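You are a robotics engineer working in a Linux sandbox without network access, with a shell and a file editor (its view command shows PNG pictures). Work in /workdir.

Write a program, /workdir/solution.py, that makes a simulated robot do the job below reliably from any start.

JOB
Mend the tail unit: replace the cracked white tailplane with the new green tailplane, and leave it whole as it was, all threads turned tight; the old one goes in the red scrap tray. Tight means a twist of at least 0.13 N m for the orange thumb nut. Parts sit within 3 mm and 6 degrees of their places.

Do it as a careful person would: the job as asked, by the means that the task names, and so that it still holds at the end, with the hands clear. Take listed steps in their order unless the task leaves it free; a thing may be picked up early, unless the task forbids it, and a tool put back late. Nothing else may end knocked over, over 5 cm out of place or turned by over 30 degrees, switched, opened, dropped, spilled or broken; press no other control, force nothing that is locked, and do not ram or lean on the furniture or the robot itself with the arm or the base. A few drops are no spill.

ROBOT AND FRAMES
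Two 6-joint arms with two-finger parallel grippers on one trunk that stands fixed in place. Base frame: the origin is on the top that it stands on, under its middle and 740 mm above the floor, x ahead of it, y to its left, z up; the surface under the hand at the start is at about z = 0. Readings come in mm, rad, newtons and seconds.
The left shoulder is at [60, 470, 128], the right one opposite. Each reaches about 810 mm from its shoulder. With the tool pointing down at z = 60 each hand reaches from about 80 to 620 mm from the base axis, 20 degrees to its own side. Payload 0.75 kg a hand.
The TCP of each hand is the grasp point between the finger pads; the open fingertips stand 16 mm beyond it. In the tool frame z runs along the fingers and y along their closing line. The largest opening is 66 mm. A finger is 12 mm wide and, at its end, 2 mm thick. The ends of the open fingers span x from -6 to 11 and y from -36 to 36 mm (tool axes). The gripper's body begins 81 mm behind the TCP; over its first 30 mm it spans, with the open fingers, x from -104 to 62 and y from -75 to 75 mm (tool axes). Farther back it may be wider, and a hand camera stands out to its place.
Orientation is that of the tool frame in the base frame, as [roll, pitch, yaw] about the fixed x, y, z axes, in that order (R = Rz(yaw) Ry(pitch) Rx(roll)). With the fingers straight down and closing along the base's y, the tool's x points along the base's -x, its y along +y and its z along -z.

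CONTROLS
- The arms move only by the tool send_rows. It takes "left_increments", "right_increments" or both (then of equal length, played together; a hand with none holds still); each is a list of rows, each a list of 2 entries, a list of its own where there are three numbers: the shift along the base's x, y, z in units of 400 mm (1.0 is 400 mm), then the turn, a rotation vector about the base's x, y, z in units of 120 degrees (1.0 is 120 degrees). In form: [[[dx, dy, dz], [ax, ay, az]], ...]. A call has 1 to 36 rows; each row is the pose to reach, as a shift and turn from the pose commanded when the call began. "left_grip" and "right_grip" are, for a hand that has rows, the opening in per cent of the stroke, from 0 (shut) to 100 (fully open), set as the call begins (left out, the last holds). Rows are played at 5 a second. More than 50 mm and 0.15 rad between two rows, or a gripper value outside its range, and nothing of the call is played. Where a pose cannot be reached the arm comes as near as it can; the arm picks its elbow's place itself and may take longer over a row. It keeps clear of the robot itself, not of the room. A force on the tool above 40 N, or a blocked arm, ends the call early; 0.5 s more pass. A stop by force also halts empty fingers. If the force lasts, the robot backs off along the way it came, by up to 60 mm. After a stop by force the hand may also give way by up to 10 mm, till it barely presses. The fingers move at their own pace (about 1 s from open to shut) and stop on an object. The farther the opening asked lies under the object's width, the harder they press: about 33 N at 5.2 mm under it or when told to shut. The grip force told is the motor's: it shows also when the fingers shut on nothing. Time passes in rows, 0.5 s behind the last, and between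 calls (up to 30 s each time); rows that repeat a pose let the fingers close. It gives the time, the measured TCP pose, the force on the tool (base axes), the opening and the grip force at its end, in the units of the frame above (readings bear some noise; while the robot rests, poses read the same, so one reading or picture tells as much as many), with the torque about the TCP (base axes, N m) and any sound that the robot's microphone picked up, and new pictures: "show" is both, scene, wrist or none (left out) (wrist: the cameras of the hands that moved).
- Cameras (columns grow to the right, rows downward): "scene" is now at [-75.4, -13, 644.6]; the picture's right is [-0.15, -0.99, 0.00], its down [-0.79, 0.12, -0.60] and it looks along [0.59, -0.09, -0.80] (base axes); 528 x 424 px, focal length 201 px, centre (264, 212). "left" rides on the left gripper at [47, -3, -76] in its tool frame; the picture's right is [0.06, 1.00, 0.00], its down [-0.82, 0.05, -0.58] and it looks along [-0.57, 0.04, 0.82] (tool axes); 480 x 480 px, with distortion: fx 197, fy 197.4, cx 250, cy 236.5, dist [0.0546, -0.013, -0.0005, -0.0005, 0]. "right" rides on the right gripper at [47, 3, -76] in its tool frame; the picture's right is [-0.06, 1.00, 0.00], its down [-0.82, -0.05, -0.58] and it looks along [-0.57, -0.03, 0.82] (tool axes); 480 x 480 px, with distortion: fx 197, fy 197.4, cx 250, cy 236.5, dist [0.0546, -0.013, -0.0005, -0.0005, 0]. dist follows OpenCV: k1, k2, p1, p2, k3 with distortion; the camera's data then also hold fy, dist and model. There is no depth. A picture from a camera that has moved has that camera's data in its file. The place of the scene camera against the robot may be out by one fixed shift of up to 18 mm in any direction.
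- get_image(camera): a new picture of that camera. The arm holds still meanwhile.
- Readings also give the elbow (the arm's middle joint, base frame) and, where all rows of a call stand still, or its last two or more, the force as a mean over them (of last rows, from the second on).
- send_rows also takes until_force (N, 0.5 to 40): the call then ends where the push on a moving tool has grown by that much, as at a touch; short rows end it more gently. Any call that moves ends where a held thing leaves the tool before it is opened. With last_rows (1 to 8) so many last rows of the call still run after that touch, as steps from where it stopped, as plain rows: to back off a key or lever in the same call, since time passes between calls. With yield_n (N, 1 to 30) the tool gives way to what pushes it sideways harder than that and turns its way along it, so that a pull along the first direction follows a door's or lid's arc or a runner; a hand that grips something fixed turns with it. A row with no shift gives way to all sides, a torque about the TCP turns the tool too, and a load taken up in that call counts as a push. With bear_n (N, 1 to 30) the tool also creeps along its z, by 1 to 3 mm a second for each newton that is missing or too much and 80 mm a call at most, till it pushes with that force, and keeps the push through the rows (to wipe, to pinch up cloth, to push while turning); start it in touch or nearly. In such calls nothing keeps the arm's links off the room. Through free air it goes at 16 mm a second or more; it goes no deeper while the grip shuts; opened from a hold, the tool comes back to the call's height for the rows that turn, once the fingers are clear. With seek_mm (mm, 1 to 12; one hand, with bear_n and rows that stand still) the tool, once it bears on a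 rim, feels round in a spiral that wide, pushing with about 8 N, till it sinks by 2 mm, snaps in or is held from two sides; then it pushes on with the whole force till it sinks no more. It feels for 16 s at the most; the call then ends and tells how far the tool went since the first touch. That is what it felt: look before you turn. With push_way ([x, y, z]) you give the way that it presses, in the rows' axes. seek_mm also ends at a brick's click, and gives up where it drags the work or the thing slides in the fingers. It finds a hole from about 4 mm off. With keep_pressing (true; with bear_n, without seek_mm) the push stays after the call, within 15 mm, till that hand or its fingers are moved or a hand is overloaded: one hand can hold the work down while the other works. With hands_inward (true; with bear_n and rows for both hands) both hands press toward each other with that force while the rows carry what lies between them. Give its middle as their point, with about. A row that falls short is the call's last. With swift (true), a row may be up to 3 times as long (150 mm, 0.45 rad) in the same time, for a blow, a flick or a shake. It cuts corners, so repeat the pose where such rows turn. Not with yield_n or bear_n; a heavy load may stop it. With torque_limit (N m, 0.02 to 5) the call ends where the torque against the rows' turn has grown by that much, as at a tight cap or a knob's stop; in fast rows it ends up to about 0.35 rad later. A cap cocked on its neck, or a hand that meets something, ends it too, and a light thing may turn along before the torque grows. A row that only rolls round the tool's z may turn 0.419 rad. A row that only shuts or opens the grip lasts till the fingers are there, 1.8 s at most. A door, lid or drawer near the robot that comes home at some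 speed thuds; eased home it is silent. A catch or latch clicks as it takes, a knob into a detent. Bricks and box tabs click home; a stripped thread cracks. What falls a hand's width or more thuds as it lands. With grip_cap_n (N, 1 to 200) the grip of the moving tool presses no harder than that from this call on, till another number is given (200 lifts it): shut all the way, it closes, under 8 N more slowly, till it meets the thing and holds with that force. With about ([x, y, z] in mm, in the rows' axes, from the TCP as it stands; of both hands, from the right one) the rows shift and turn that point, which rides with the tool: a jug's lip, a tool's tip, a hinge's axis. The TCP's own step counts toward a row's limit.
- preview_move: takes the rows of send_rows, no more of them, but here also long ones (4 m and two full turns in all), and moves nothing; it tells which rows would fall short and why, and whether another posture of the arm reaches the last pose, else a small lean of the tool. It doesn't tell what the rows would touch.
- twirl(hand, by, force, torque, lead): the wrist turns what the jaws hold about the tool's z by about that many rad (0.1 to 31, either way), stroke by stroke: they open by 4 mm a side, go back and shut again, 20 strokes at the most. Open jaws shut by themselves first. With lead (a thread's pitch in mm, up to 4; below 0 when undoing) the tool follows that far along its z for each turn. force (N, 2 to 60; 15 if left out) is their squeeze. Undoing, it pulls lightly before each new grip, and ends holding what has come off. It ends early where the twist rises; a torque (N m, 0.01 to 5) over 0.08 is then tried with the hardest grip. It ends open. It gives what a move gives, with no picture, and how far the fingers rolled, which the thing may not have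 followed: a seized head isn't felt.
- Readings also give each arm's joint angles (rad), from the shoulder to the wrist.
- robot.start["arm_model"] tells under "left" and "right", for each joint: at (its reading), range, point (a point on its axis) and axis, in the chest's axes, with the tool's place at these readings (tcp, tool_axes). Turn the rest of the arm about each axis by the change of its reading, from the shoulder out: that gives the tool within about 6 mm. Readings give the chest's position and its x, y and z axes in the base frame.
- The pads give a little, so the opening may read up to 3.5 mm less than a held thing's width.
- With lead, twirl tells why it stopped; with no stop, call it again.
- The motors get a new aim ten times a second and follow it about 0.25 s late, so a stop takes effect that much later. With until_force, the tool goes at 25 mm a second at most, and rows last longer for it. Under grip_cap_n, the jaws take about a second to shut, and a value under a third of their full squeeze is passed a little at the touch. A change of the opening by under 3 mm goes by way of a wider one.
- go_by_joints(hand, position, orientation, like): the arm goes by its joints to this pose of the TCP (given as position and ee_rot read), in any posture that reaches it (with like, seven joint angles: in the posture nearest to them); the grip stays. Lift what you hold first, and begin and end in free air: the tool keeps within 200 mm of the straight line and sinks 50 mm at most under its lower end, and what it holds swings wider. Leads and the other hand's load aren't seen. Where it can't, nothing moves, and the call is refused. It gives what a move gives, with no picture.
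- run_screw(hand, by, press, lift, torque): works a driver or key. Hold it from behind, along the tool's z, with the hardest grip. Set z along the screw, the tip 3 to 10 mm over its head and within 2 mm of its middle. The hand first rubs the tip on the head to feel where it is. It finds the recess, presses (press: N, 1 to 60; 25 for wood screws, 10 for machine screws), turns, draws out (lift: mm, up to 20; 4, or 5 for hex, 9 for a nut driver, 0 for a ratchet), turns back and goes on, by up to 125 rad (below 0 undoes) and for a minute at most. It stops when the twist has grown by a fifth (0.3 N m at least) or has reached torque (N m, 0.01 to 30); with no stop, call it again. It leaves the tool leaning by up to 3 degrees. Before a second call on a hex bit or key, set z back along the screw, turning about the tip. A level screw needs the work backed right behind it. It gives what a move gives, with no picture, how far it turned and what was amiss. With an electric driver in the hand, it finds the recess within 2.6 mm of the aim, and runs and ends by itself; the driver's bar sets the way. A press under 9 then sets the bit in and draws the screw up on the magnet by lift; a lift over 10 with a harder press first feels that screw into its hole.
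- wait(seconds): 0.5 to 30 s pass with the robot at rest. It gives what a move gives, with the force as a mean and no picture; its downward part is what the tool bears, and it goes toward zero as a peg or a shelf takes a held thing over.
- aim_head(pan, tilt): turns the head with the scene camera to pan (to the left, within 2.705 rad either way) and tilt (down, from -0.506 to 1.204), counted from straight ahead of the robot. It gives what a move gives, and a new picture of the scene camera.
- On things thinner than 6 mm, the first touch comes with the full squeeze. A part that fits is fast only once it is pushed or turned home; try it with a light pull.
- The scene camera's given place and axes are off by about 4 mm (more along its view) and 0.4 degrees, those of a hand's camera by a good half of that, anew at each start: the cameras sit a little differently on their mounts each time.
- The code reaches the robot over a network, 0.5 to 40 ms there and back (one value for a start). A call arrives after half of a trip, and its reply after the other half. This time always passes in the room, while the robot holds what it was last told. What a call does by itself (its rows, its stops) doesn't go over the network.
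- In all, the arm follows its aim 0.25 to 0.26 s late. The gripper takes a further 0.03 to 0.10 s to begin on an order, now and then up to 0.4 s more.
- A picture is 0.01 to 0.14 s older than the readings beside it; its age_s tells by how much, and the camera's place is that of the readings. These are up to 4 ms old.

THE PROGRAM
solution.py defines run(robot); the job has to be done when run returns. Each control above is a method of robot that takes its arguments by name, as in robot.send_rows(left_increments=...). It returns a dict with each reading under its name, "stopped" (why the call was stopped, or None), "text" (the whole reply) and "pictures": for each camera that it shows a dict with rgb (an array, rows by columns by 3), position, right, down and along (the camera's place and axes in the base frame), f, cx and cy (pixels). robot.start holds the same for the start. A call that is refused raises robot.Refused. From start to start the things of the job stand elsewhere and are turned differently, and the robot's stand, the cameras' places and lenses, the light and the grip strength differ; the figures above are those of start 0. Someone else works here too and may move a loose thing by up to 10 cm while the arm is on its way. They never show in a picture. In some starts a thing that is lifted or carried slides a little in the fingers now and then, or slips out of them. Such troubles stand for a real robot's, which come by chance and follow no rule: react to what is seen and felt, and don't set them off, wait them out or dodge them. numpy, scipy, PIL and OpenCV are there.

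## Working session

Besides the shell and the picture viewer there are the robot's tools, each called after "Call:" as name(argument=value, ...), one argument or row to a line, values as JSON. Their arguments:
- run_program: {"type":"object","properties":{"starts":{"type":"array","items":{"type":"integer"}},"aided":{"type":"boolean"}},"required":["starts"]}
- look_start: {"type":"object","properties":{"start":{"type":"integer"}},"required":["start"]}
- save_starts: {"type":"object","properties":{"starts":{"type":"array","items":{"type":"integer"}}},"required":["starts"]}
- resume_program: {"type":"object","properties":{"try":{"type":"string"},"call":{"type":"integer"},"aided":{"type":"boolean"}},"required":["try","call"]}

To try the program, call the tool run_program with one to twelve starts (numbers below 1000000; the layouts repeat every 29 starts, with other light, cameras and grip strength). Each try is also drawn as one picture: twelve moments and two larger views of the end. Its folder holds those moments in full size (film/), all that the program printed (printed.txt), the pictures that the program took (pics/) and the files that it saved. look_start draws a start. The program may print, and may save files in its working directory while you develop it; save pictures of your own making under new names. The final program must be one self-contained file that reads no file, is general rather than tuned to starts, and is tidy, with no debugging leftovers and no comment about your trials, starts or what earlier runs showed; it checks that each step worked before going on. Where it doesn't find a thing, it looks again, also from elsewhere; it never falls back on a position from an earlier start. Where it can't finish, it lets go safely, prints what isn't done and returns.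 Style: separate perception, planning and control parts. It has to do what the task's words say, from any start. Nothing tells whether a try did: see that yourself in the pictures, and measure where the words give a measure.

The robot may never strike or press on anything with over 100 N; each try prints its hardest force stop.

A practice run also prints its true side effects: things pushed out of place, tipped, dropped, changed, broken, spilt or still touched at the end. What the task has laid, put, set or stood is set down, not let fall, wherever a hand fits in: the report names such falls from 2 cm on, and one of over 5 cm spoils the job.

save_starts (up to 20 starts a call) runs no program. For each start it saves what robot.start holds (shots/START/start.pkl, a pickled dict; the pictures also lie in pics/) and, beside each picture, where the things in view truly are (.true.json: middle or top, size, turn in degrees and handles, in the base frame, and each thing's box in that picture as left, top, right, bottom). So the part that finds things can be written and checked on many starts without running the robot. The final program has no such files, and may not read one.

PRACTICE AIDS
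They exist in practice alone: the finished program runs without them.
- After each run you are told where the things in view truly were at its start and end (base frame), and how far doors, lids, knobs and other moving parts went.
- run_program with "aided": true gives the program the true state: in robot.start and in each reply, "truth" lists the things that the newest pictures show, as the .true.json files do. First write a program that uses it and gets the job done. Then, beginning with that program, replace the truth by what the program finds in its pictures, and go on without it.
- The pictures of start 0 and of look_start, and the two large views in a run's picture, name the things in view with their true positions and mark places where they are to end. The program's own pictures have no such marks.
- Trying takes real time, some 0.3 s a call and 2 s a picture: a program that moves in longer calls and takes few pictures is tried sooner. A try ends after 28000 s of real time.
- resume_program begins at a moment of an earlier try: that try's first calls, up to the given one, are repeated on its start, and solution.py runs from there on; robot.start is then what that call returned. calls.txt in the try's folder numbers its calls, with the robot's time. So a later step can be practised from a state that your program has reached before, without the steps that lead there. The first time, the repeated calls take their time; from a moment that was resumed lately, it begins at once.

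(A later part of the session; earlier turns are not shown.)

```bash
cd /workdir && wc -l src/*.py && cat mk.sh mkfinal.sh && cat src/a_geom.py src/b_view.py
```

```text
  107 src/a_geom.py
  255 src/b_view.py
  314 src/c_things.py
  281 src/d_plan.py
   56 src/dbg.py
  216 src/e_arm.py
  514 src/f_job.py
 1743 total
#!/bin/bash
cd /workdir; cat src/[a-z]_*.py src/dbg.py "$@" > solution.py; python3 -m py_compile solution.py; cat src/[a-z]_*.py src/dbg.py > core.py
#!/bin/bash
cd /workdir; cat src/[a-z]_*.py | grep -v '#D$' > solution.py; python3 -m py_compile solution.py; wc -l solution.py; awk 'length>120{print FILENAME": "FNR": "length}' solution.py
import itertools
import math
from functools import lru_cache, partial

import cv2
import numpy as np
from scipy import ndimage as ndi
from scipy.optimize import least_squares
from scipy.spatial import cKDTree
from scipy.spatial.transform import Rotation

# ----------------------------------------------------------------------------
# Geometry helpers (millimetres and radians; poses are 4 x 4 matrices)
# ----------------------------------------------------------------------------


def turn(vector):
    return Rotation.from_rotvec(vector).as_matrix()


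def turn_of(matrix):
    return Rotation.from_matrix(matrix).as_rotvec()


def pose(rotation=None, position=(0, 0, 0)):
    result = np.eye(4)
    if rotation is not None:
        result[:3, :3] = rotation
    result[:3, 3] = position
    return result


def flat(position, yaw=0.0):
    return pose(turn([0, 0, yaw]), position)


def tipped(pitch, yaw):
    return turn([0, 0, yaw]) @ turn([0, pitch, 0])


def downward(position, yaw=0.0, pitch=0.0):
    """A tool pose with the fingers down; at yaw 0 they close along y. A pitch below 0 lowers the camera."""
    return pose(tipped(pitch, yaw) @ np.diag([-1.0, 1.0, -1.0]), position)


def inverse(frame):
    return pose(frame[:3, :3].T, -frame[:3, :3].T @ frame[:3, 3])


def carry(frame, points):
    return np.asarray(points, float) @ frame[:3, :3].T + frame[:3, 3]


def offset(goal, start):
    """The shift and the turn vector that lead from start to goal."""
    return np.r_[goal[:3, 3] - start[:3, 3], turn_of(goal[:3, :3] @ start[:3, :3].T)]


def displaced(frame, step):
    return pose(turn(step[3:]) @ frame[:3, :3], frame[:3, 3] + step[:3])


def stepped(frame, step):
    """A frame shifted and turned in its own axes."""
    return frame @ pose(turn(step[3:]), step[:3])


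def shifted(frame, shift):
    return pose(frame[:3, :3], frame[:3, 3] + shift)


def raised(frame, height):
    return shifted(frame, [0, 0, height])


def levelled(frame, height):
    return flat([frame[0, 3], frame[1, 3], height], yaw_of(frame))


def tilt_of(frame):
    return math.acos(np.clip(frame[2, 2], -1, 1))


def yaw_of(frame):
    return math.atan2(-frame[0, 1], frame[1, 1])


def wrapped(angle):
    return (angle + math.pi) % (2 * math.pi) - math.pi


def length(vector):
    return float(np.linalg.norm(vector))


def unit(vectors):
    return vectors / np.maximum(np.linalg.norm(vectors, axis=-1, keepdims=True), 1e-9)


def apart(one, other):
    return length(one[:3, 3] - other[:3, 3])


def orthonormal(matrix):
    left, _, right = np.linalg.svd(matrix)
    return left @ right


# ----------------------------------------------------------------------------
# Perception: cameras
# ----------------------------------------------------------------------------

BOARD_TOP = 9.0
BOARD_HALF = np.array([140.0, 400.0])
GRID = 50.0
CAMERA_MOUNT = {
    "right": pose(turn(np.radians([-26.90, -28.55, 90.21])), [47.0, 2.6, -76.3]),
    "left": pose(turn(np.radians([-28.10, -26.45, 83.63])), [47.0, -2.6, -76.3]),
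}
# Straight edges of a finger in the tool frame; y counts from the pad's face.
FINGER_EDGES = np.array([[[-1.6, 0.14, 16.0], [-23.4, 6.2, -45.0]],
                         [[9.0, 0.35, 15.8], [-1.0, 0.21, 15.5]],
                         [[17.52, 20.74, -30.0], [8.01, 2.36, 15.5]]])


def sample(image, points):
    """Bilinear look-up at pixel positions of any leading shape."""
    points = np.asarray(points, float)
    where = [points[..., 1].ravel(), points[..., 0].ravel()]
    layers = [image] if image.ndim == 2 else np.moveaxis(image, 2, 0)
    values = np.stack([ndi.map_coordinates(layer, where, order=1, mode="nearest") for layer in layers], -1)
    return values.reshape(points.shape[:-1] + image.shape[2:])


class View:
    """One picture with its lens, and the camera's pose in the frame in use."""

    def __init__(self, picture):
        self.image = np.asarray(picture["rgb"], np.float32)
        self.focal = np.array([picture["f"], picture.get("fy", picture["f"])], float)
        self.centre = np.array([picture["cx"], picture["cy"]], float) - 0.5
        self.dist = np.array(picture.get("dist", np.zeros(5)), float)
        axes = np.column_stack([picture["right"], picture["down"], picture["along"]])
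        self.pose = pose(orthonormal(axes), picture["position"])

    def rays(self, pixels):
        """Directions in the camera's own axes."""
        lens = np.array([[self.focal[0], 0, self.centre[0]], [0, self.focal[1], self.centre[1]], [0, 0, 1]])
        pixels = np.asarray(pixels, float).reshape(-1, 1, 2)
        plain = cv2.undistortPointsIter(pixels, lens, self.dist, None, None, (3, 20, 1e-6)).reshape(-1, 2)
        return np.column_stack([plain, np.ones(len(plain))])

    def project(self, points, camera=None):
        local = carry(inverse(self.pose if camera is None else camera), points)
        depth = np.maximum(local[..., 2], 1e-3)
        x, y = local[..., 0] / depth, local[..., 1] / depth
        k1, k2, p1, p2, k3 = self.dist
        r2 = np.minimum(x * x + y * y, 4.0)
        gain = 1 + r2 * (k1 + r2 * (k2 + r2 * k3))
        bent = np.stack([x * gain + 2 * p1 * x * y + p2 * (r2 + 2 * x * x),
                         y * gain + p1 * (r2 + 2 * y * y) + 2 * p2 * x * y], -1)
        return bent * self.focal + self.centre

    def on_plane(self, pixels, height):
        """Where the pixels' rays meet the level plane at this height."""
        ways = self.rays(pixels) @ self.pose[:3, :3].T
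        eye = self.pose[:3, 3]
        return eye + ways * ((height - eye[2]) / np.minimum(ways[:, 2], -1e-3))[:, None]

    def shows(self, pixels, margin=3):
        size = np.array(self.image.shape[1::-1])
        return ((pixels >= margin) & (pixels < size - margin)).all(-1)

    def outline(self, points, ways, camera=None):
        """Pixels of edge points, and the picture's normals to their directions."""
        pixels = self.project(points, camera)
        along = unit(self.project(points + 0.1 * ways, camera) - pixels)
        return pixels, np.stack([-along[..., 1], along[..., 0]], -1)


def find_steps(layer, pixels, normals, reach):
    """Along each normal: the place where the layer rises most steeply, and that slope."""
    steps = np.arange(-reach, reach + 0.01, 0.5)
    line = pixels[:, None] + steps[None, :, None] * normals[:, None]
    beside = (normals[:, ::-1] * [-1, 1])[:, None]
    profile = sum(sample(layer, line + k * beside) for k in (-0.7, 0, 0.7)) / 3
    slope = 2 * ndi.gaussian_filter1d(profile, 1.5, axis=1, order=1, mode="nearest")
    peak = np.clip(slope.argmax(1), 1, len(steps) - 2)
    before, top, after = (slope[np.arange(len(pixels)), peak + k] for k in (-1, 0, 1))
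    fraction = np.clip(0.5 * (before - after) / np.minimum(before - 2 * top + after, -1e-6), -1, 1)
    inside = (peak > 1) & (peak < len(steps) - 2)
    return pixels + (steps[peak] + 0.5 * fraction)[:, None] * normals, top * inside


def finger_outline(opening):
    points, ways = [], []
    for side in (-1, 1):
        for edge, shares in zip(FINGER_EDGES, (np.linspace(0.05, 0.8, 20), np.linspace(0.2, 0.8, 6),
                                               np.linspace(0.2, 0.95, 16))):
            first, last = (edge + [0, opening / 2, 0]) * [1, side, 1]
            points += [first + share * (last - first) for share in shares]
            ways += [side * unit(last - first)] * len(shares)
    return np.array(points), np.array(ways)


def finger_mask(view, mount, opening):
    """The two wedges of the picture in which the fingers stand."""
    mask = np.zeros(view.image.shape[:2], np.uint8)
    for side in (-1, 1):
        (inner, up), _, (out, outer) = view.project((FINGER_EDGES + [0, opening / 2, 0]) * [1, side, 1], mount)
        wedge = [inner, inner + 900 * unit(up - inner), outer + 900 * unit(out - outer), outer]
        cv2.fillPoly(mask, [np.int32(wedge)], 1)
    return cv2.dilate(mask, np.ones((9, 9))) > 0


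def measure_mount(view, side, opening):
    """The hand camera's pose in the tool frame, from the open fingers' outline; None if unclear."""
    nominal = CAMERA_MOUNT[side]
    light = 16 * np.sqrt(view.image.max(2) + 1)
    soft = ndi.gaussian_filter(light, 1.5)
    points, ways = finger_outline(opening)
    across, deep = np.arange(-7.5, 7.6, 1.5), np.arange(-12, 12.1, 1.5)
    trials = np.stack(np.meshgrid(across, across, deep), -1).reshape(-1, 3) @ nominal[:3, :3].T
    pixels, normals = view.outline(points - trials[:, None], ways, nominal)
    inner = sample(soft, pixels - 3 * normals)
    score = np.clip(sample(soft, pixels + 3 * normals) - inner, -10, 40) - np.maximum(inner - 140, 0)
    step = np.r_[trials[score.sum(1).argmax()], 0, 0, 0]
    for reach in (7, 4, 3):
        pixels, normals = view.outline(points, ways, displaced(nominal, step))
        found, slope = find_steps(light, pixels, normals, reach)
        clear = (slope > 5) & view.shows(pixels, 8)

        def misfit(trial):
            pixels, normals = view.outline(points, ways, displaced(nominal, trial))
            return np.r_[((found - pixels) * normals).sum(1) * clear, 200 * trial[3:]]

        fit = least_squares(misfit, step, loss="cauchy", f_scale=reach / 8, x_scale="jac", max_nfev=15)
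        step = fit.x
    agreeing = clear & (np.abs(fit.fun[:len(points)]) < 0.6)
    return displaced(nominal, step) if agreeing.mean() > 0.65 else None


def grid_ridges(view):
    """Points on the thin light lines of the board, with their normals in the picture."""
    grey = view.image @ np.float32([0.3, 0.6, 0.1])
    gx, gy, xx, xy, yy = (ndi.gaussian_filter(grey, 1.1, order=order)
                          for order in ((0, 1), (1, 0), (0, 2), (1, 1), (2, 0)))
    spread = np.hypot(xx - yy, 2 * xy)
    sharp, blunt = (spread - xx - yy) / 2, (spread + xx + yy) / 2
    weight = np.maximum(sharp, 0)
    angle = 0.5 * np.arctan2(ndi.gaussian_filter(-2 * xy * weight, 1.5),
                             ndi.gaussian_filter((yy - xx) * weight, 1.5))
    nx, ny = np.cos(angle), np.sin(angle)
    bend = -(xx * nx * nx + 2 * xy * nx * ny + yy * ny * ny)
    crest = (gx * nx + gy * ny) / np.maximum(bend, 1e-6)
    ridge = ((bend > np.maximum(0.8, 0.016 * ndi.gaussian_filter(grey, 3))) & (np.abs(blunt) < 0.5 * sharp)
             & (np.abs(crest) * np.maximum(np.abs(nx), np.abs(ny)) <= 0.55))
    rows, columns = np.nonzero(ridge)
    normals = np.column_stack([nx[ridge], ny[ridge]])
    points = np.column_stack([columns, rows]) + crest[ridge][:, None] * normals
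    soft = cv2.GaussianBlur(view.image, (0, 0), 1.0)
    one, middle, other = (sample(soft, points + k * normals) for k in (-3.5, 0, 3.5))
    ground = (one + other) / 2
    keep = (view.shows(points, 4) & (np.abs(one - other).max(1) < 0.12 * ground.mean(1) + 3)
            & (ground[:, 2] > 0.8 * ground[:, 0]) & (ground[:, 2] > 0.7 * ground[:, 1])
            & (ground.mean(1) > 18) & ((middle - np.maximum(one, other))[:, 1] > 1.5))
    points, normals = points[keep], normals[keep]
    if len(points) < 20:
        return points[:0], normals[:0]
    pairs = cKDTree(points).query_pairs(14.0, output_type="ndarray")
    own, mate = np.r_[pairs[:, 0], pairs[:, 1]], np.r_[pairs[:, 1], pairs[:, 0]]
    dx, dy = (points[mate] - points[own]).T
    for width in (1.6, 0.9):
        in_line = ((np.abs(dx * normals[own, 0] + dy * normals[own, 1]) < width)
                   & (np.abs((normals[own] * normals[mate]).sum(1)) > 0.9))
        count = np.bincount(own[in_line], minlength=len(points)) + 1
        mx, my, sxx, sxy, syy = (np.bincount(own[in_line], values[in_line], len(points)) / count
                                 for values in (dx, dy, dx * dx, dx * dy, dy * dy))
        sxx, sxy, syy = sxx - mx * mx, sxy - mx * my, syy - my * my
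        angle = 0.5 * np.arctan2(2 * sxy, sxx - syy)
        normals = np.column_stack([-np.sin(angle), np.cos(angle)])
    keep = (count >= 7) & (sxx + syy > 8)
    return points[keep], normals[keep]


class GridFit:
    """Finds the camera's pose over the board from its grid; the expected pose settles the cell."""

    def __init__(self, view):
        self.expected = view.pose
        self.focal = view.focal.mean()
        points, normals = grid_ridges(view)
        if len(points):
            near = (np.abs(view.on_plane(points, BOARD_TOP)[:, :2]) < BOARD_HALF + 90).all(1)
            points, normals = points[near], normals[near]
        self.count = len(points)
        if self.count:
            self.rays = view.rays(points)
            self.ahead = view.rays(points + normals[:, ::-1] * [-1, 1])

    def families(self, rotation):
        """For each point the board axis (0 or 1) along which its line runs."""
        here, ahead = self.rays @ rotation.T, self.ahead @ rotation.T
        way = np.abs(ahead[:, :2] / ahead[:, 2:] - here[:, :2] / here[:, 2:])
        return (way[:, 1] > way[:, 0]).astype(int)

    def rotation_from_directions(self):
        rotation = self.expected[:3, :3]
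        planes = unit(np.cross(self.rays, self.ahead))
        for scale in (0.15, 0.1, 0.06, 0.04, 0.03, 0.02, 0.02):
            ways, normals = np.eye(3)[self.families(rotation)], planes @ rotation.T
            error, slope = (normals * ways).sum(1), np.cross(normals, ways)
            weighted = slope.T / (1 + (error / scale) ** 2) ** 2
            rotation = turn(-np.linalg.solve(weighted @ slope + 0.01 * np.eye(3), weighted @ error)) @ rotation
        return rotation

    def position_from_spacing(self, rotation):
        across = 1 - self.families(rotation)
        ways = self.rays @ rotation.T
        slopes = ways[:, :2] / -ways[:, 2:]
        heights = self.expected[2, 3] - BOARD_TOP + np.arange(-24, 24.1)
        waves = np.exp(2j * np.pi * np.outer(heights, slopes[np.arange(self.count), across]) / GRID)
        waves /= 1 + (slopes ** 2).sum(1)
        sums = np.stack([waves[:, across == axis].sum(1) for axis in (0, 1)], 1)
        best = np.abs(sums).sum(1).argmax()
        return np.r_[-np.angle(sums[best]) * GRID / (2 * np.pi), heights[best] + BOARD_TOP]

    def refine(self, rotation, eye):
        """Returns the pose, the share of the points that agree, and the position's spread."""
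        family = self.families(rotation)
        ways, index = np.eye(3)[family], (np.arange(self.count), 1 - family)
        for scale in (4, 3, 2, 1.2, 0.8, 0.5, 0.5, 0.5):
            eye[:2] -= GRID * np.round((eye[:2] - self.expected[:2, 3]) / GRID)
            rays = self.rays @ rotation.T
            line = eye + rays * ((BOARD_TOP - eye[2]) / np.minimum(rays[:, 2], -1e-3))[:, None]
            line[index] = GRID * np.round(line[index] / GRID)
            planes = np.cross(line - eye, ways)
            gain = self.focal / np.linalg.norm((planes @ rotation)[:, :2], axis=1)
            error = (planes * rays).sum(1) * gain
            slope = np.column_stack([np.cross(rays, ways), np.cross(rays, planes)]) * gain[:, None]
            usable = (np.abs(line[:, :2]) < BOARD_HALF).all(1) & (np.abs(line[index]) < BOARD_HALF[1] - 1.5 * GRID)
            weighted = slope.T * usable / (1 + (error / scale) ** 2) ** 2
            normal = weighted @ slope + np.diag([1e-4] * 3 + [1.0] * 3)
            step = -np.linalg.solve(normal, weighted @ error)
            eye, rotation = eye + step[:3], turn(step[3:]) @ rotation
        share = (usable & (np.abs(error) < 0.7)).sum() / max(usable.sum(), 0.5 * self.count)
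        return pose(rotation, eye), share, 0.5 * math.sqrt(np.trace(np.linalg.inv(normal)[:3, :3]))

    def solve(self):
        """The camera's pose, or None where the grid is not seen well enough."""
        if self.count < 120:
            return None
        aimed = self.rotation_from_directions()
        nudges = [np.zeros(3)] + [sign * 0.05 * axis for axis in np.eye(3)[:2] for sign in (1, -1)]
        for rotation in [self.expected[:3, :3]] + [turn(nudge) @ aimed for nudge in nudges]:
            found, share, spread = self.refine(rotation, self.position_from_spacing(rotation))
            step = offset(found, self.expected)
            if share > 0.85 and spread < 1.5 and abs(step[2]) < 25 and length(step[3:]) < 0.25:
                self.share, self.spread = share, spread
                return found
        return None
```

```bash
cd /workdir && cat src/c_things.py
```

```text
# ----------------------------------------------------------------------------
# Perception: the things of the job (a thing's frame lies in the middle of its top)
# ----------------------------------------------------------------------------

NUT_HEIGHT = 14.0
PLANE_THICKNESS = 7.0
HOLES = np.array([[0.0, -26.0, 0.0], [0.0, 26.0, 0.0]])
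STUD_RADIUS = 2.5
STUD_HEIGHT = 19.0
TRAY_HEIGHT = 30.0
TRAY_FLOOR = 4.0
WORK_AREA = np.array([[-260.0, -540.0], [220.0, 540.0]])
CELL = 2.5


def ring(radius, count=48):
    angles = np.linspace(0, 2 * math.pi, count, endpoint=False)
    return radius * np.column_stack([np.cos(angles), np.sin(angles)])


def at_height(points, height):
    return np.column_stack([points, np.full(len(points), height)])


def mirrored(half):
    """A counter-clockwise outline from its half on the side of positive y."""
    half = np.array(half, float)
    return np.vstack([half, half[::-1] * [1, -1]])


def hue_mask(image, hues, saturation, brightness):
    hue, strength, value = np.moveaxis(cv2.cvtColor(cv2.GaussianBlur(image, (0, 0), 0.8), cv2.COLOR_RGB2HSV), 2, 0)
    return ((hue - hues[0]) % 360 < hues[1] - hues[0]) & (strength > saturation) & (value > brightness)


def orange(image):
    glaring = ndi.binary_erosion(hue_mask(image, (11, 33), 0.28, 150))
    return hue_mask(image, (11, 30), 0.55, 35) | glaring


def red(image):
    return hue_mask(image, (-10, 11), 0.55, 40)


def green(image):
    return hue_mask(image, (62, 100), 0.55, 35)


def white(image):
    return ~hue_mask(image, (0, 360), 0.42, 0) & (image[..., 0] > np.maximum(image[..., 2], 105))


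def dark(image):
    return cv2.GaussianBlur(image, (0, 0), 0.8).max(2) < 62


def bare_board(view):
    """An image that is 1 where the board's own colour shows, -1 on other things, and 0 on the fingers."""
    smooth = cv2.medianBlur(view.image, 5) + 1
    tint = np.log(smooth[..., 2:] / smooth[..., :2])
    spots = np.mgrid[-130:131:10, -390:391:10].reshape(2, -1).T
    pixels = view.project(at_height(spots, BOARD_TOP))
    tints = sample(tint, pixels[view.shows(pixels) & (sample(np.float32(view.hidden), pixels) < 0.5)])
    usual = np.median(tints[tints[:, 0] >= np.median(tints[:, 0])], 0) if len(tints) else np.full(2, np.inf)
    return np.where((tint > usual - [0.2, 0.15]).all(2), 1.0, -1.0) * ~view.hidden


class Shape:
    """An upright prism of one colour. `contrast` weighs red, green and blue so that it stands out."""

    REACH = 8.0

    def __init__(self, name, corners, sides, colour, contrast, holes=(), painted=None, quorum=0.6):
        self.name, self.corners, self.colour, self.quorum = name, corners, colour, quorum
        self.contrast = np.float32(contrast)
        points, outward, lows = [], [], []
        for number, (first, last) in enumerate(zip(corners, np.roll(corners, -1, 0))):
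            count = math.ceil(length(last - first) / 4)
            points += [first + (last - first) * (k + 0.5) / count for k in range(count)]
            outward += [unit(last - first)[::-1] * [1, -1]] * count
            lows += [sides[number != painted]] * count
        for centre, radius in holes:
            points += list(centre + ring(radius, 20))
            outward += list(-ring(1.0, 20))
            lows += [sides[0]] * 20
        self.points, self.outward, self.lows = at_height(points, sides[0]), at_height(outward, 0.0), np.array(lows)

    def edges(self, frame, eye):
        """Points of the outline as seen from the eye, and their directions."""
        facing = ((carry(inverse(frame), eye) - self.points) * self.outward).sum(1) > 0
        points = np.column_stack([self.points[:, :2], np.where(facing, self.lows, self.points[:, 2])])
        return carry(frame, points), np.cross(self.outward, [0, 0, 1]) @ frame[:3, :3].T

    @lru_cache(maxsize=16)
    def layers(self, view):
        """A layer in which the shape is bright, and the places where fingers may hide it."""
        return view.image @ self.contrast, np.float32(dark(view.image) & ~self.colour(view.image))

    def trace(self, view, frame, reach):
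        """Seeks the outline in a picture. Gives a function that tells for any frame nearby how many pixels
        its outline lies off the edges found, and for each point whether it is clear, and whether in sight."""
        layer, hidden = self.layers(view)
        points, ways = self.edges(frame, view.pose[:3, 3])
        pixels, normals = view.outline(points, ways)
        found, slope = find_steps(layer, pixels, normals, reach)
        visible = view.shows(pixels) & (sample(hidden, pixels + 2 * normals) < 0.5)
        local = carry(inverse(frame), points)
        return lambda trial: ((found - view.project(carry(trial, local))) * normals).sum(1), visible & (slope > 4), visible

    def fit(self, views, guess, play, reach=None):
        """The frame that lays the outline on the pictures' edges, and the share of it that agrees.

        `play` tells how far each shift and turn (in the guess's axes) may differ from the guess.
        """
        play, step, widest = np.maximum(play, [0.01] * 3 + [1e-4] * 3), np.zeros(6), reach or self.REACH
        for reach in (widest, (widest + 3) / 2, 3.0, 2.5):
            gauges, clear, visible = zip(*(self.trace(view, stepped(guess, step), reach) for view in views))
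            clear, visible = np.concatenate(clear), np.concatenate(visible)
            if clear.sum() < 20:
                return guess, 0.0

            def misfit(trial):
                frame = stepped(guess, trial)
                return np.r_[np.concatenate([gauge(frame) for gauge in gauges]) * clear, 0.3 * trial / play]

            result = least_squares(misfit, step, loss="soft_l1" if reach > 3 else "cauchy", f_scale=reach / 6,
                                   x_scale=np.minimum(play, [1, 1, 1, 0.02, 0.02, 0.02]), max_nfev=12)
            step = result.x
        return stepped(guess, step), (clear & (np.abs(result.fun[:-6]) < 0.9)).sum() / max(visible.sum(), 30)

    @lru_cache(maxsize=16)
    def evidence(self, view):
        """An image that is 1 on the shape's colour, -1 elsewhere, and 0 on the fingers."""
        colour = self.colour(view.image)
        return np.float32(colour) - (~colour & ~view.hidden)

    def parting(self, view, frame, steps, blur):
        """For each step from the frame: how well the outline there parts the shape from the rest."""
        points, ways = (values[::2] for values in self.edges(frame, view.pose[:3, 3]))
        normals = blur * view.outline(points, ways)[1]
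        moved = carry(inverse(frame), points) @ turn(steps[:, 3:]).transpose(0, 2, 1) + steps[:, None, :3]
        pixels, soft = view.project(carry(frame, moved)), cv2.GaussianBlur(self.evidence(view), (0, 0), 0.7 * blur)
        return ((sample(soft, pixels + normals) - sample(soft, pixels - normals)) * view.shows(pixels)).sum(1)

    def match(self, views, guess, play):
        """Like fit, but it first narrows in on the shape from a wide spread of trial frames."""
        chance, limit = np.random.default_rng(0), 3 * np.array(play, float)
        steps = chance.normal(0, play, (600, 6))
        for blur in np.geomspace(8, 1, 14):
            best = steps[np.argsort(-sum(self.parting(view, guess, steps, blur) for view in views))[:40]]
            steps = best.mean(0) + 0.25 * chance.normal(size=(300, len(best))) @ (best - best.mean(0))
            steps = np.clip(steps, -limit, limit)
        return self.fit(views, stepped(guess, best.mean(0)), play, 5.0)

    def locate(self, views, guess, play, wider=None):
        """The shape's frame near the guess, or None. Where it fits badly, it is given the wider play."""
        frame, share = self.fit(views, guess, play)
        if share < 0.85 and wider is not None:
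            matched = self.match(views, guess, wider)
            self.alt = (share, matched[1])  #D
            frame, share = matched if matched[1] > share + 0.08 else (frame, share)
        self.share = share  #D
        return frame if share >= self.quorum else None

    def stencils(self, yaw):
        """The shape from above, and a band around it, as weights."""
        corners = carry(flat([0, 0, 0], yaw), at_height(self.corners, 0.0))[:, :2] / CELL
        half = np.ceil(np.abs(corners).max(0)).astype(int) + 6
        inside = np.zeros(2 * half + 1, np.uint8)
        cv2.fillPoly(inside, [np.int32(16 * (corners + half)[:, ::-1])], 1, shift=4)
        distance = ndi.distance_transform_edt(1 - inside)
        band = (distance > 1.5) & (distance < 4.5)
        return np.float32(inside / inside.sum()), np.float32(band / band.sum())

    def search(self, view, heights):
        """The rough frame at which the shape lies level anywhere in the picture, or None."""
        evidence = self.evidence(view)
        xs, ys = (np.arange(low, high, CELL) for low, high in WORK_AREA.T)
        best, found = 0.6, None
        for height in heights:
            pixels = view.project(np.stack(np.meshgrid(xs, ys, [height], indexing="ij"), -1)[:, :, 0])
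            above = np.float32(sample(evidence, pixels) * view.shows(pixels))
            for yaw in np.radians(np.arange(-180, 180, 5)):
                inside, band = (cv2.filter2D(above, -1, weights, borderType=cv2.BORDER_CONSTANT)
                                for weights in self.stencils(yaw))
                scores = np.minimum(inside, -band) + 0.2 * (inside - band)
                row, column = np.unravel_index(scores.argmax(), scores.shape)
                if scores[row, column] > best:
                    best, found = scores[row, column], flat([xs[row], ys[column], height], yaw)
        self.score = best  #D
        return found


class Studs(Shape):
    """Bright upright studs; the frame lies in the face that they rise from."""

    REACH = 4.5

    def __init__(self, feet, height, contrast):
        super().__init__("stud", ring(STUD_RADIUS, 20), (height - 0.5, 0.0), None, contrast, quorum=0.55)
        self.feet, self.height = feet, height

    def edges(self, frame, eye):
        points, ways = [], []
        for foot in (frame @ flat(foot) for foot in self.feet):
            ends, turns = super().edges(foot, eye)
            across = unit(np.cross(eye - foot[:3, 3], foot[:3, 2]))
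            rises = np.outer(np.arange(1.0, self.height - 1), foot[:3, 2])
            points += [ends] + [foot[:3, 3] + side * STUD_RADIUS * across + rises for side in (-1, 1)]
            ways += [turns] + [np.tile(side * foot[:3, 2], (len(rises), 1)) for side in (-1, 1)]
        return np.vstack(points), np.vstack(ways)

    def layers(self, view):
        return self.evidence(view), np.zeros(view.image.shape[:2])

    def evidence(self, view):
        return 16 * np.sqrt(np.minimum(view.image @ self.contrast, 150))


PLANE_OUTLINE = [(26, 40), (20, 127.5), (2, 130), (-11, 124), (-19, 100), (-26, 40)]
PLANE_HOLES = [(hole[:2], 2.8) for hole in HOLES]
NUT = Shape("thumb nut", ring(10.5), (0, -10), orange, (1, -1, 0))
OLD_PLANE = Shape("white tailplane", mirrored(PLANE_OUTLINE), (0, -PLANE_THICKNESS), white, (0.7, 0.3, 0),
                  holes=PLANE_HOLES, quorum=0.35)
NEW_PLANE = Shape("green tailplane", mirrored([(12, 128.5)] + PLANE_OUTLINE[2:]), (0, -PLANE_THICKNESS), green,
                  (-0.5, 1, -0.5), holes=PLANE_HOLES, painted=9, quorum=0.45)
BARE_STUDS = Studs(HOLES, STUD_HEIGHT, (1, 0, 0))
STUD_END = Studs(np.zeros((1, 3)), STUD_HEIGHT - PLANE_THICKNESS, (0, 0, 1))
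TRAY = Shape("scrap tray", mirrored([(52, 148), (46, 154), (-46, 154), (-52, 148)]), (0, -25), red, (1, -1, 0),
             quorum=0.5)
NUT_BODY = [np.vstack([at_height(ring(radius, 24), height) for height in ends])
            for radius, ends in ((10.5, (0, -10)), (6.5, (-10, -NUT_HEIGHT)))]
NUT_POSTURES = [tipped(0, 0), tipped(math.pi, 0)] + [
    tipped(tilt, yaw) for tilt in (math.pi / 4, math.pi / 2) for yaw in np.radians(np.arange(0, 360, 10))]


class OrangeSpot:
    """An orange patch of a picture. Compared with drawings of a nut, it tells how and where one lies."""

    SIZE = 48

    def __init__(self, view, mask):
        self.area = int(mask.sum())
        self.middle = np.array(ndi.center_of_mass(mask))[::-1]
        self.way, beside, below = unit(view.rays(self.middle + [[0, 0], [1, 0], [0, 1]]) @ view.pose[:3, :3].T)
        self.eye = view.pose[:3, 3]
        self.distance = math.sqrt(365 / (self.area * length(np.cross(beside - self.way, below - self.way))))
        across = unit(np.cross(self.way, [0, 1, 0]))
        self.axes = np.array([across, np.cross(self.way, across)])
        self.gain = 1.4 * self.distance
        cells = (np.stack(np.meshgrid(*[np.arange(self.SIZE)] * 2), -1) - self.SIZE / 2) / self.gain
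        pixels = view.project(self.eye + self.distance * (self.way + cells @ self.axes))
        self.outline = sample(np.float32(mask), pixels)
        light = sample(view.image[..., 0], pixels) / np.median(view.image[mask][:, 0])
        core = sample(ndi.distance_transform_edt(mask), pixels) > 0.17 * math.sqrt(self.area)
        self.patch = self.outline * np.where(core, np.minimum(light / 0.85, 1), 1)

    def covers(self, frame, margin):
        """Whether the patch lies where a nut with this frame would be seen."""
        return length(np.cross(carry(frame, [0, 0, -5]) - self.eye, self.way)) < margin

    def draw(self, frame):
        """A nut's outline in this patch, and the same with its dark bore."""
        canvas, drawings = np.zeros((4 * self.SIZE, 4 * self.SIZE), np.float32), []
        bore = at_height(ring(2.6, 16), -NUT_HEIGHT * (frame[:3, 2] @ self.way > 0))
        for points, shade in ((NUT_BODY[0], 1.0), (NUT_BODY[1], 1.0), (bore, 0.3)):
            ways = carry(frame, points) - self.eye
            cells = ways @ self.axes.T / (ways @ self.way)[:, None] * self.gain + self.SIZE / 2
            cv2.fillConvexPoly(canvas, cv2.convexHull(np.int32(64 * cells + 24)), shade, shift=4)
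            drawings.append(cv2.resize(canvas, None, fx=0.25, fy=0.25, interpolation=cv2.INTER_AREA))
        return drawings[1:]

    def compare(self, posture):
        """How much a nut in this posture differs from the patch, and the frame where it fits best."""
        middle = self.eye + self.distance * self.way
        for _ in range(3):
            frame = pose(posture, middle + 5 * posture[:, 2])
            outline, patch = self.draw(frame)
            shift = np.subtract(ndi.center_of_mass(self.outline), ndi.center_of_mass(outline))[::-1]
            middle = middle + shift @ self.axes * length(middle - self.eye) / self.gain
            middle = self.eye + (middle - self.eye) * math.sqrt(outline.sum() / self.outline.sum())
        return (cv2.GaussianBlur(np.float32(patch - self.patch), (0, 0), 1.0) ** 2).sum() / self.outline.sum(), frame

    def as_nut(self):
        """The frame of the nut that the patch shows, or None. A nut that seems near the board lies on it."""
        difference, frame = min((self.compare(posture) for posture in NUT_POSTURES), key=lambda result: result[0])
        gap = carry(frame, np.vstack(NUT_BODY))[:, 2].min() - BOARD_TOP
        if abs(gap) < 0.055 * self.distance:
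            frame = shifted(frame, -gap * self.way / self.way[2])
        self.difference = difference  #D
        return frame if difference < 0.06 else None


def orange_spots(view):
    """The orange patches that may be nuts lying about the work place."""
    labels, count = ndi.label(ndi.binary_fill_holes(orange(view.image)))
    sizes = np.bincount(labels.ravel())
    spots = [OrangeSpot(view, labels == number) for number in range(1, count + 1) if 50 < sizes[number] < 6000]
    places = [spot.eye + spot.distance * spot.way for spot in spots]
    return [spot for spot, place in zip(spots, places)
            if -25 < place[2] < 130 and ((place[:2] > WORK_AREA[0]) & (place[:2] < WORK_AREA[1])).all()]


def nut_pair(view, height):
    """The frame between two upright nuts that stand as far apart as the studs, or None."""
    guesses = [flat(view.on_plane(spot.middle, height - 5)[0] + [0, 0, 5]) for spot in orange_spots(view)]
    fits = [NUT.fit([view], guess, [20, 20, 0, 0, 0, 0], 5) for guess in guesses]
    for one, other in itertools.combinations([frame for frame, share in fits if share > NUT.quorum], 2):
        if abs(apart(one, other) - length(HOLES[1] - HOLES[0])) < 3:
            way = (one - other)[:3, 3] * np.sign((one - other)[1, 3])
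            return flat((one + other)[:3, 3] / 2, math.atan2(-way[0], way[1]))
    return None
```

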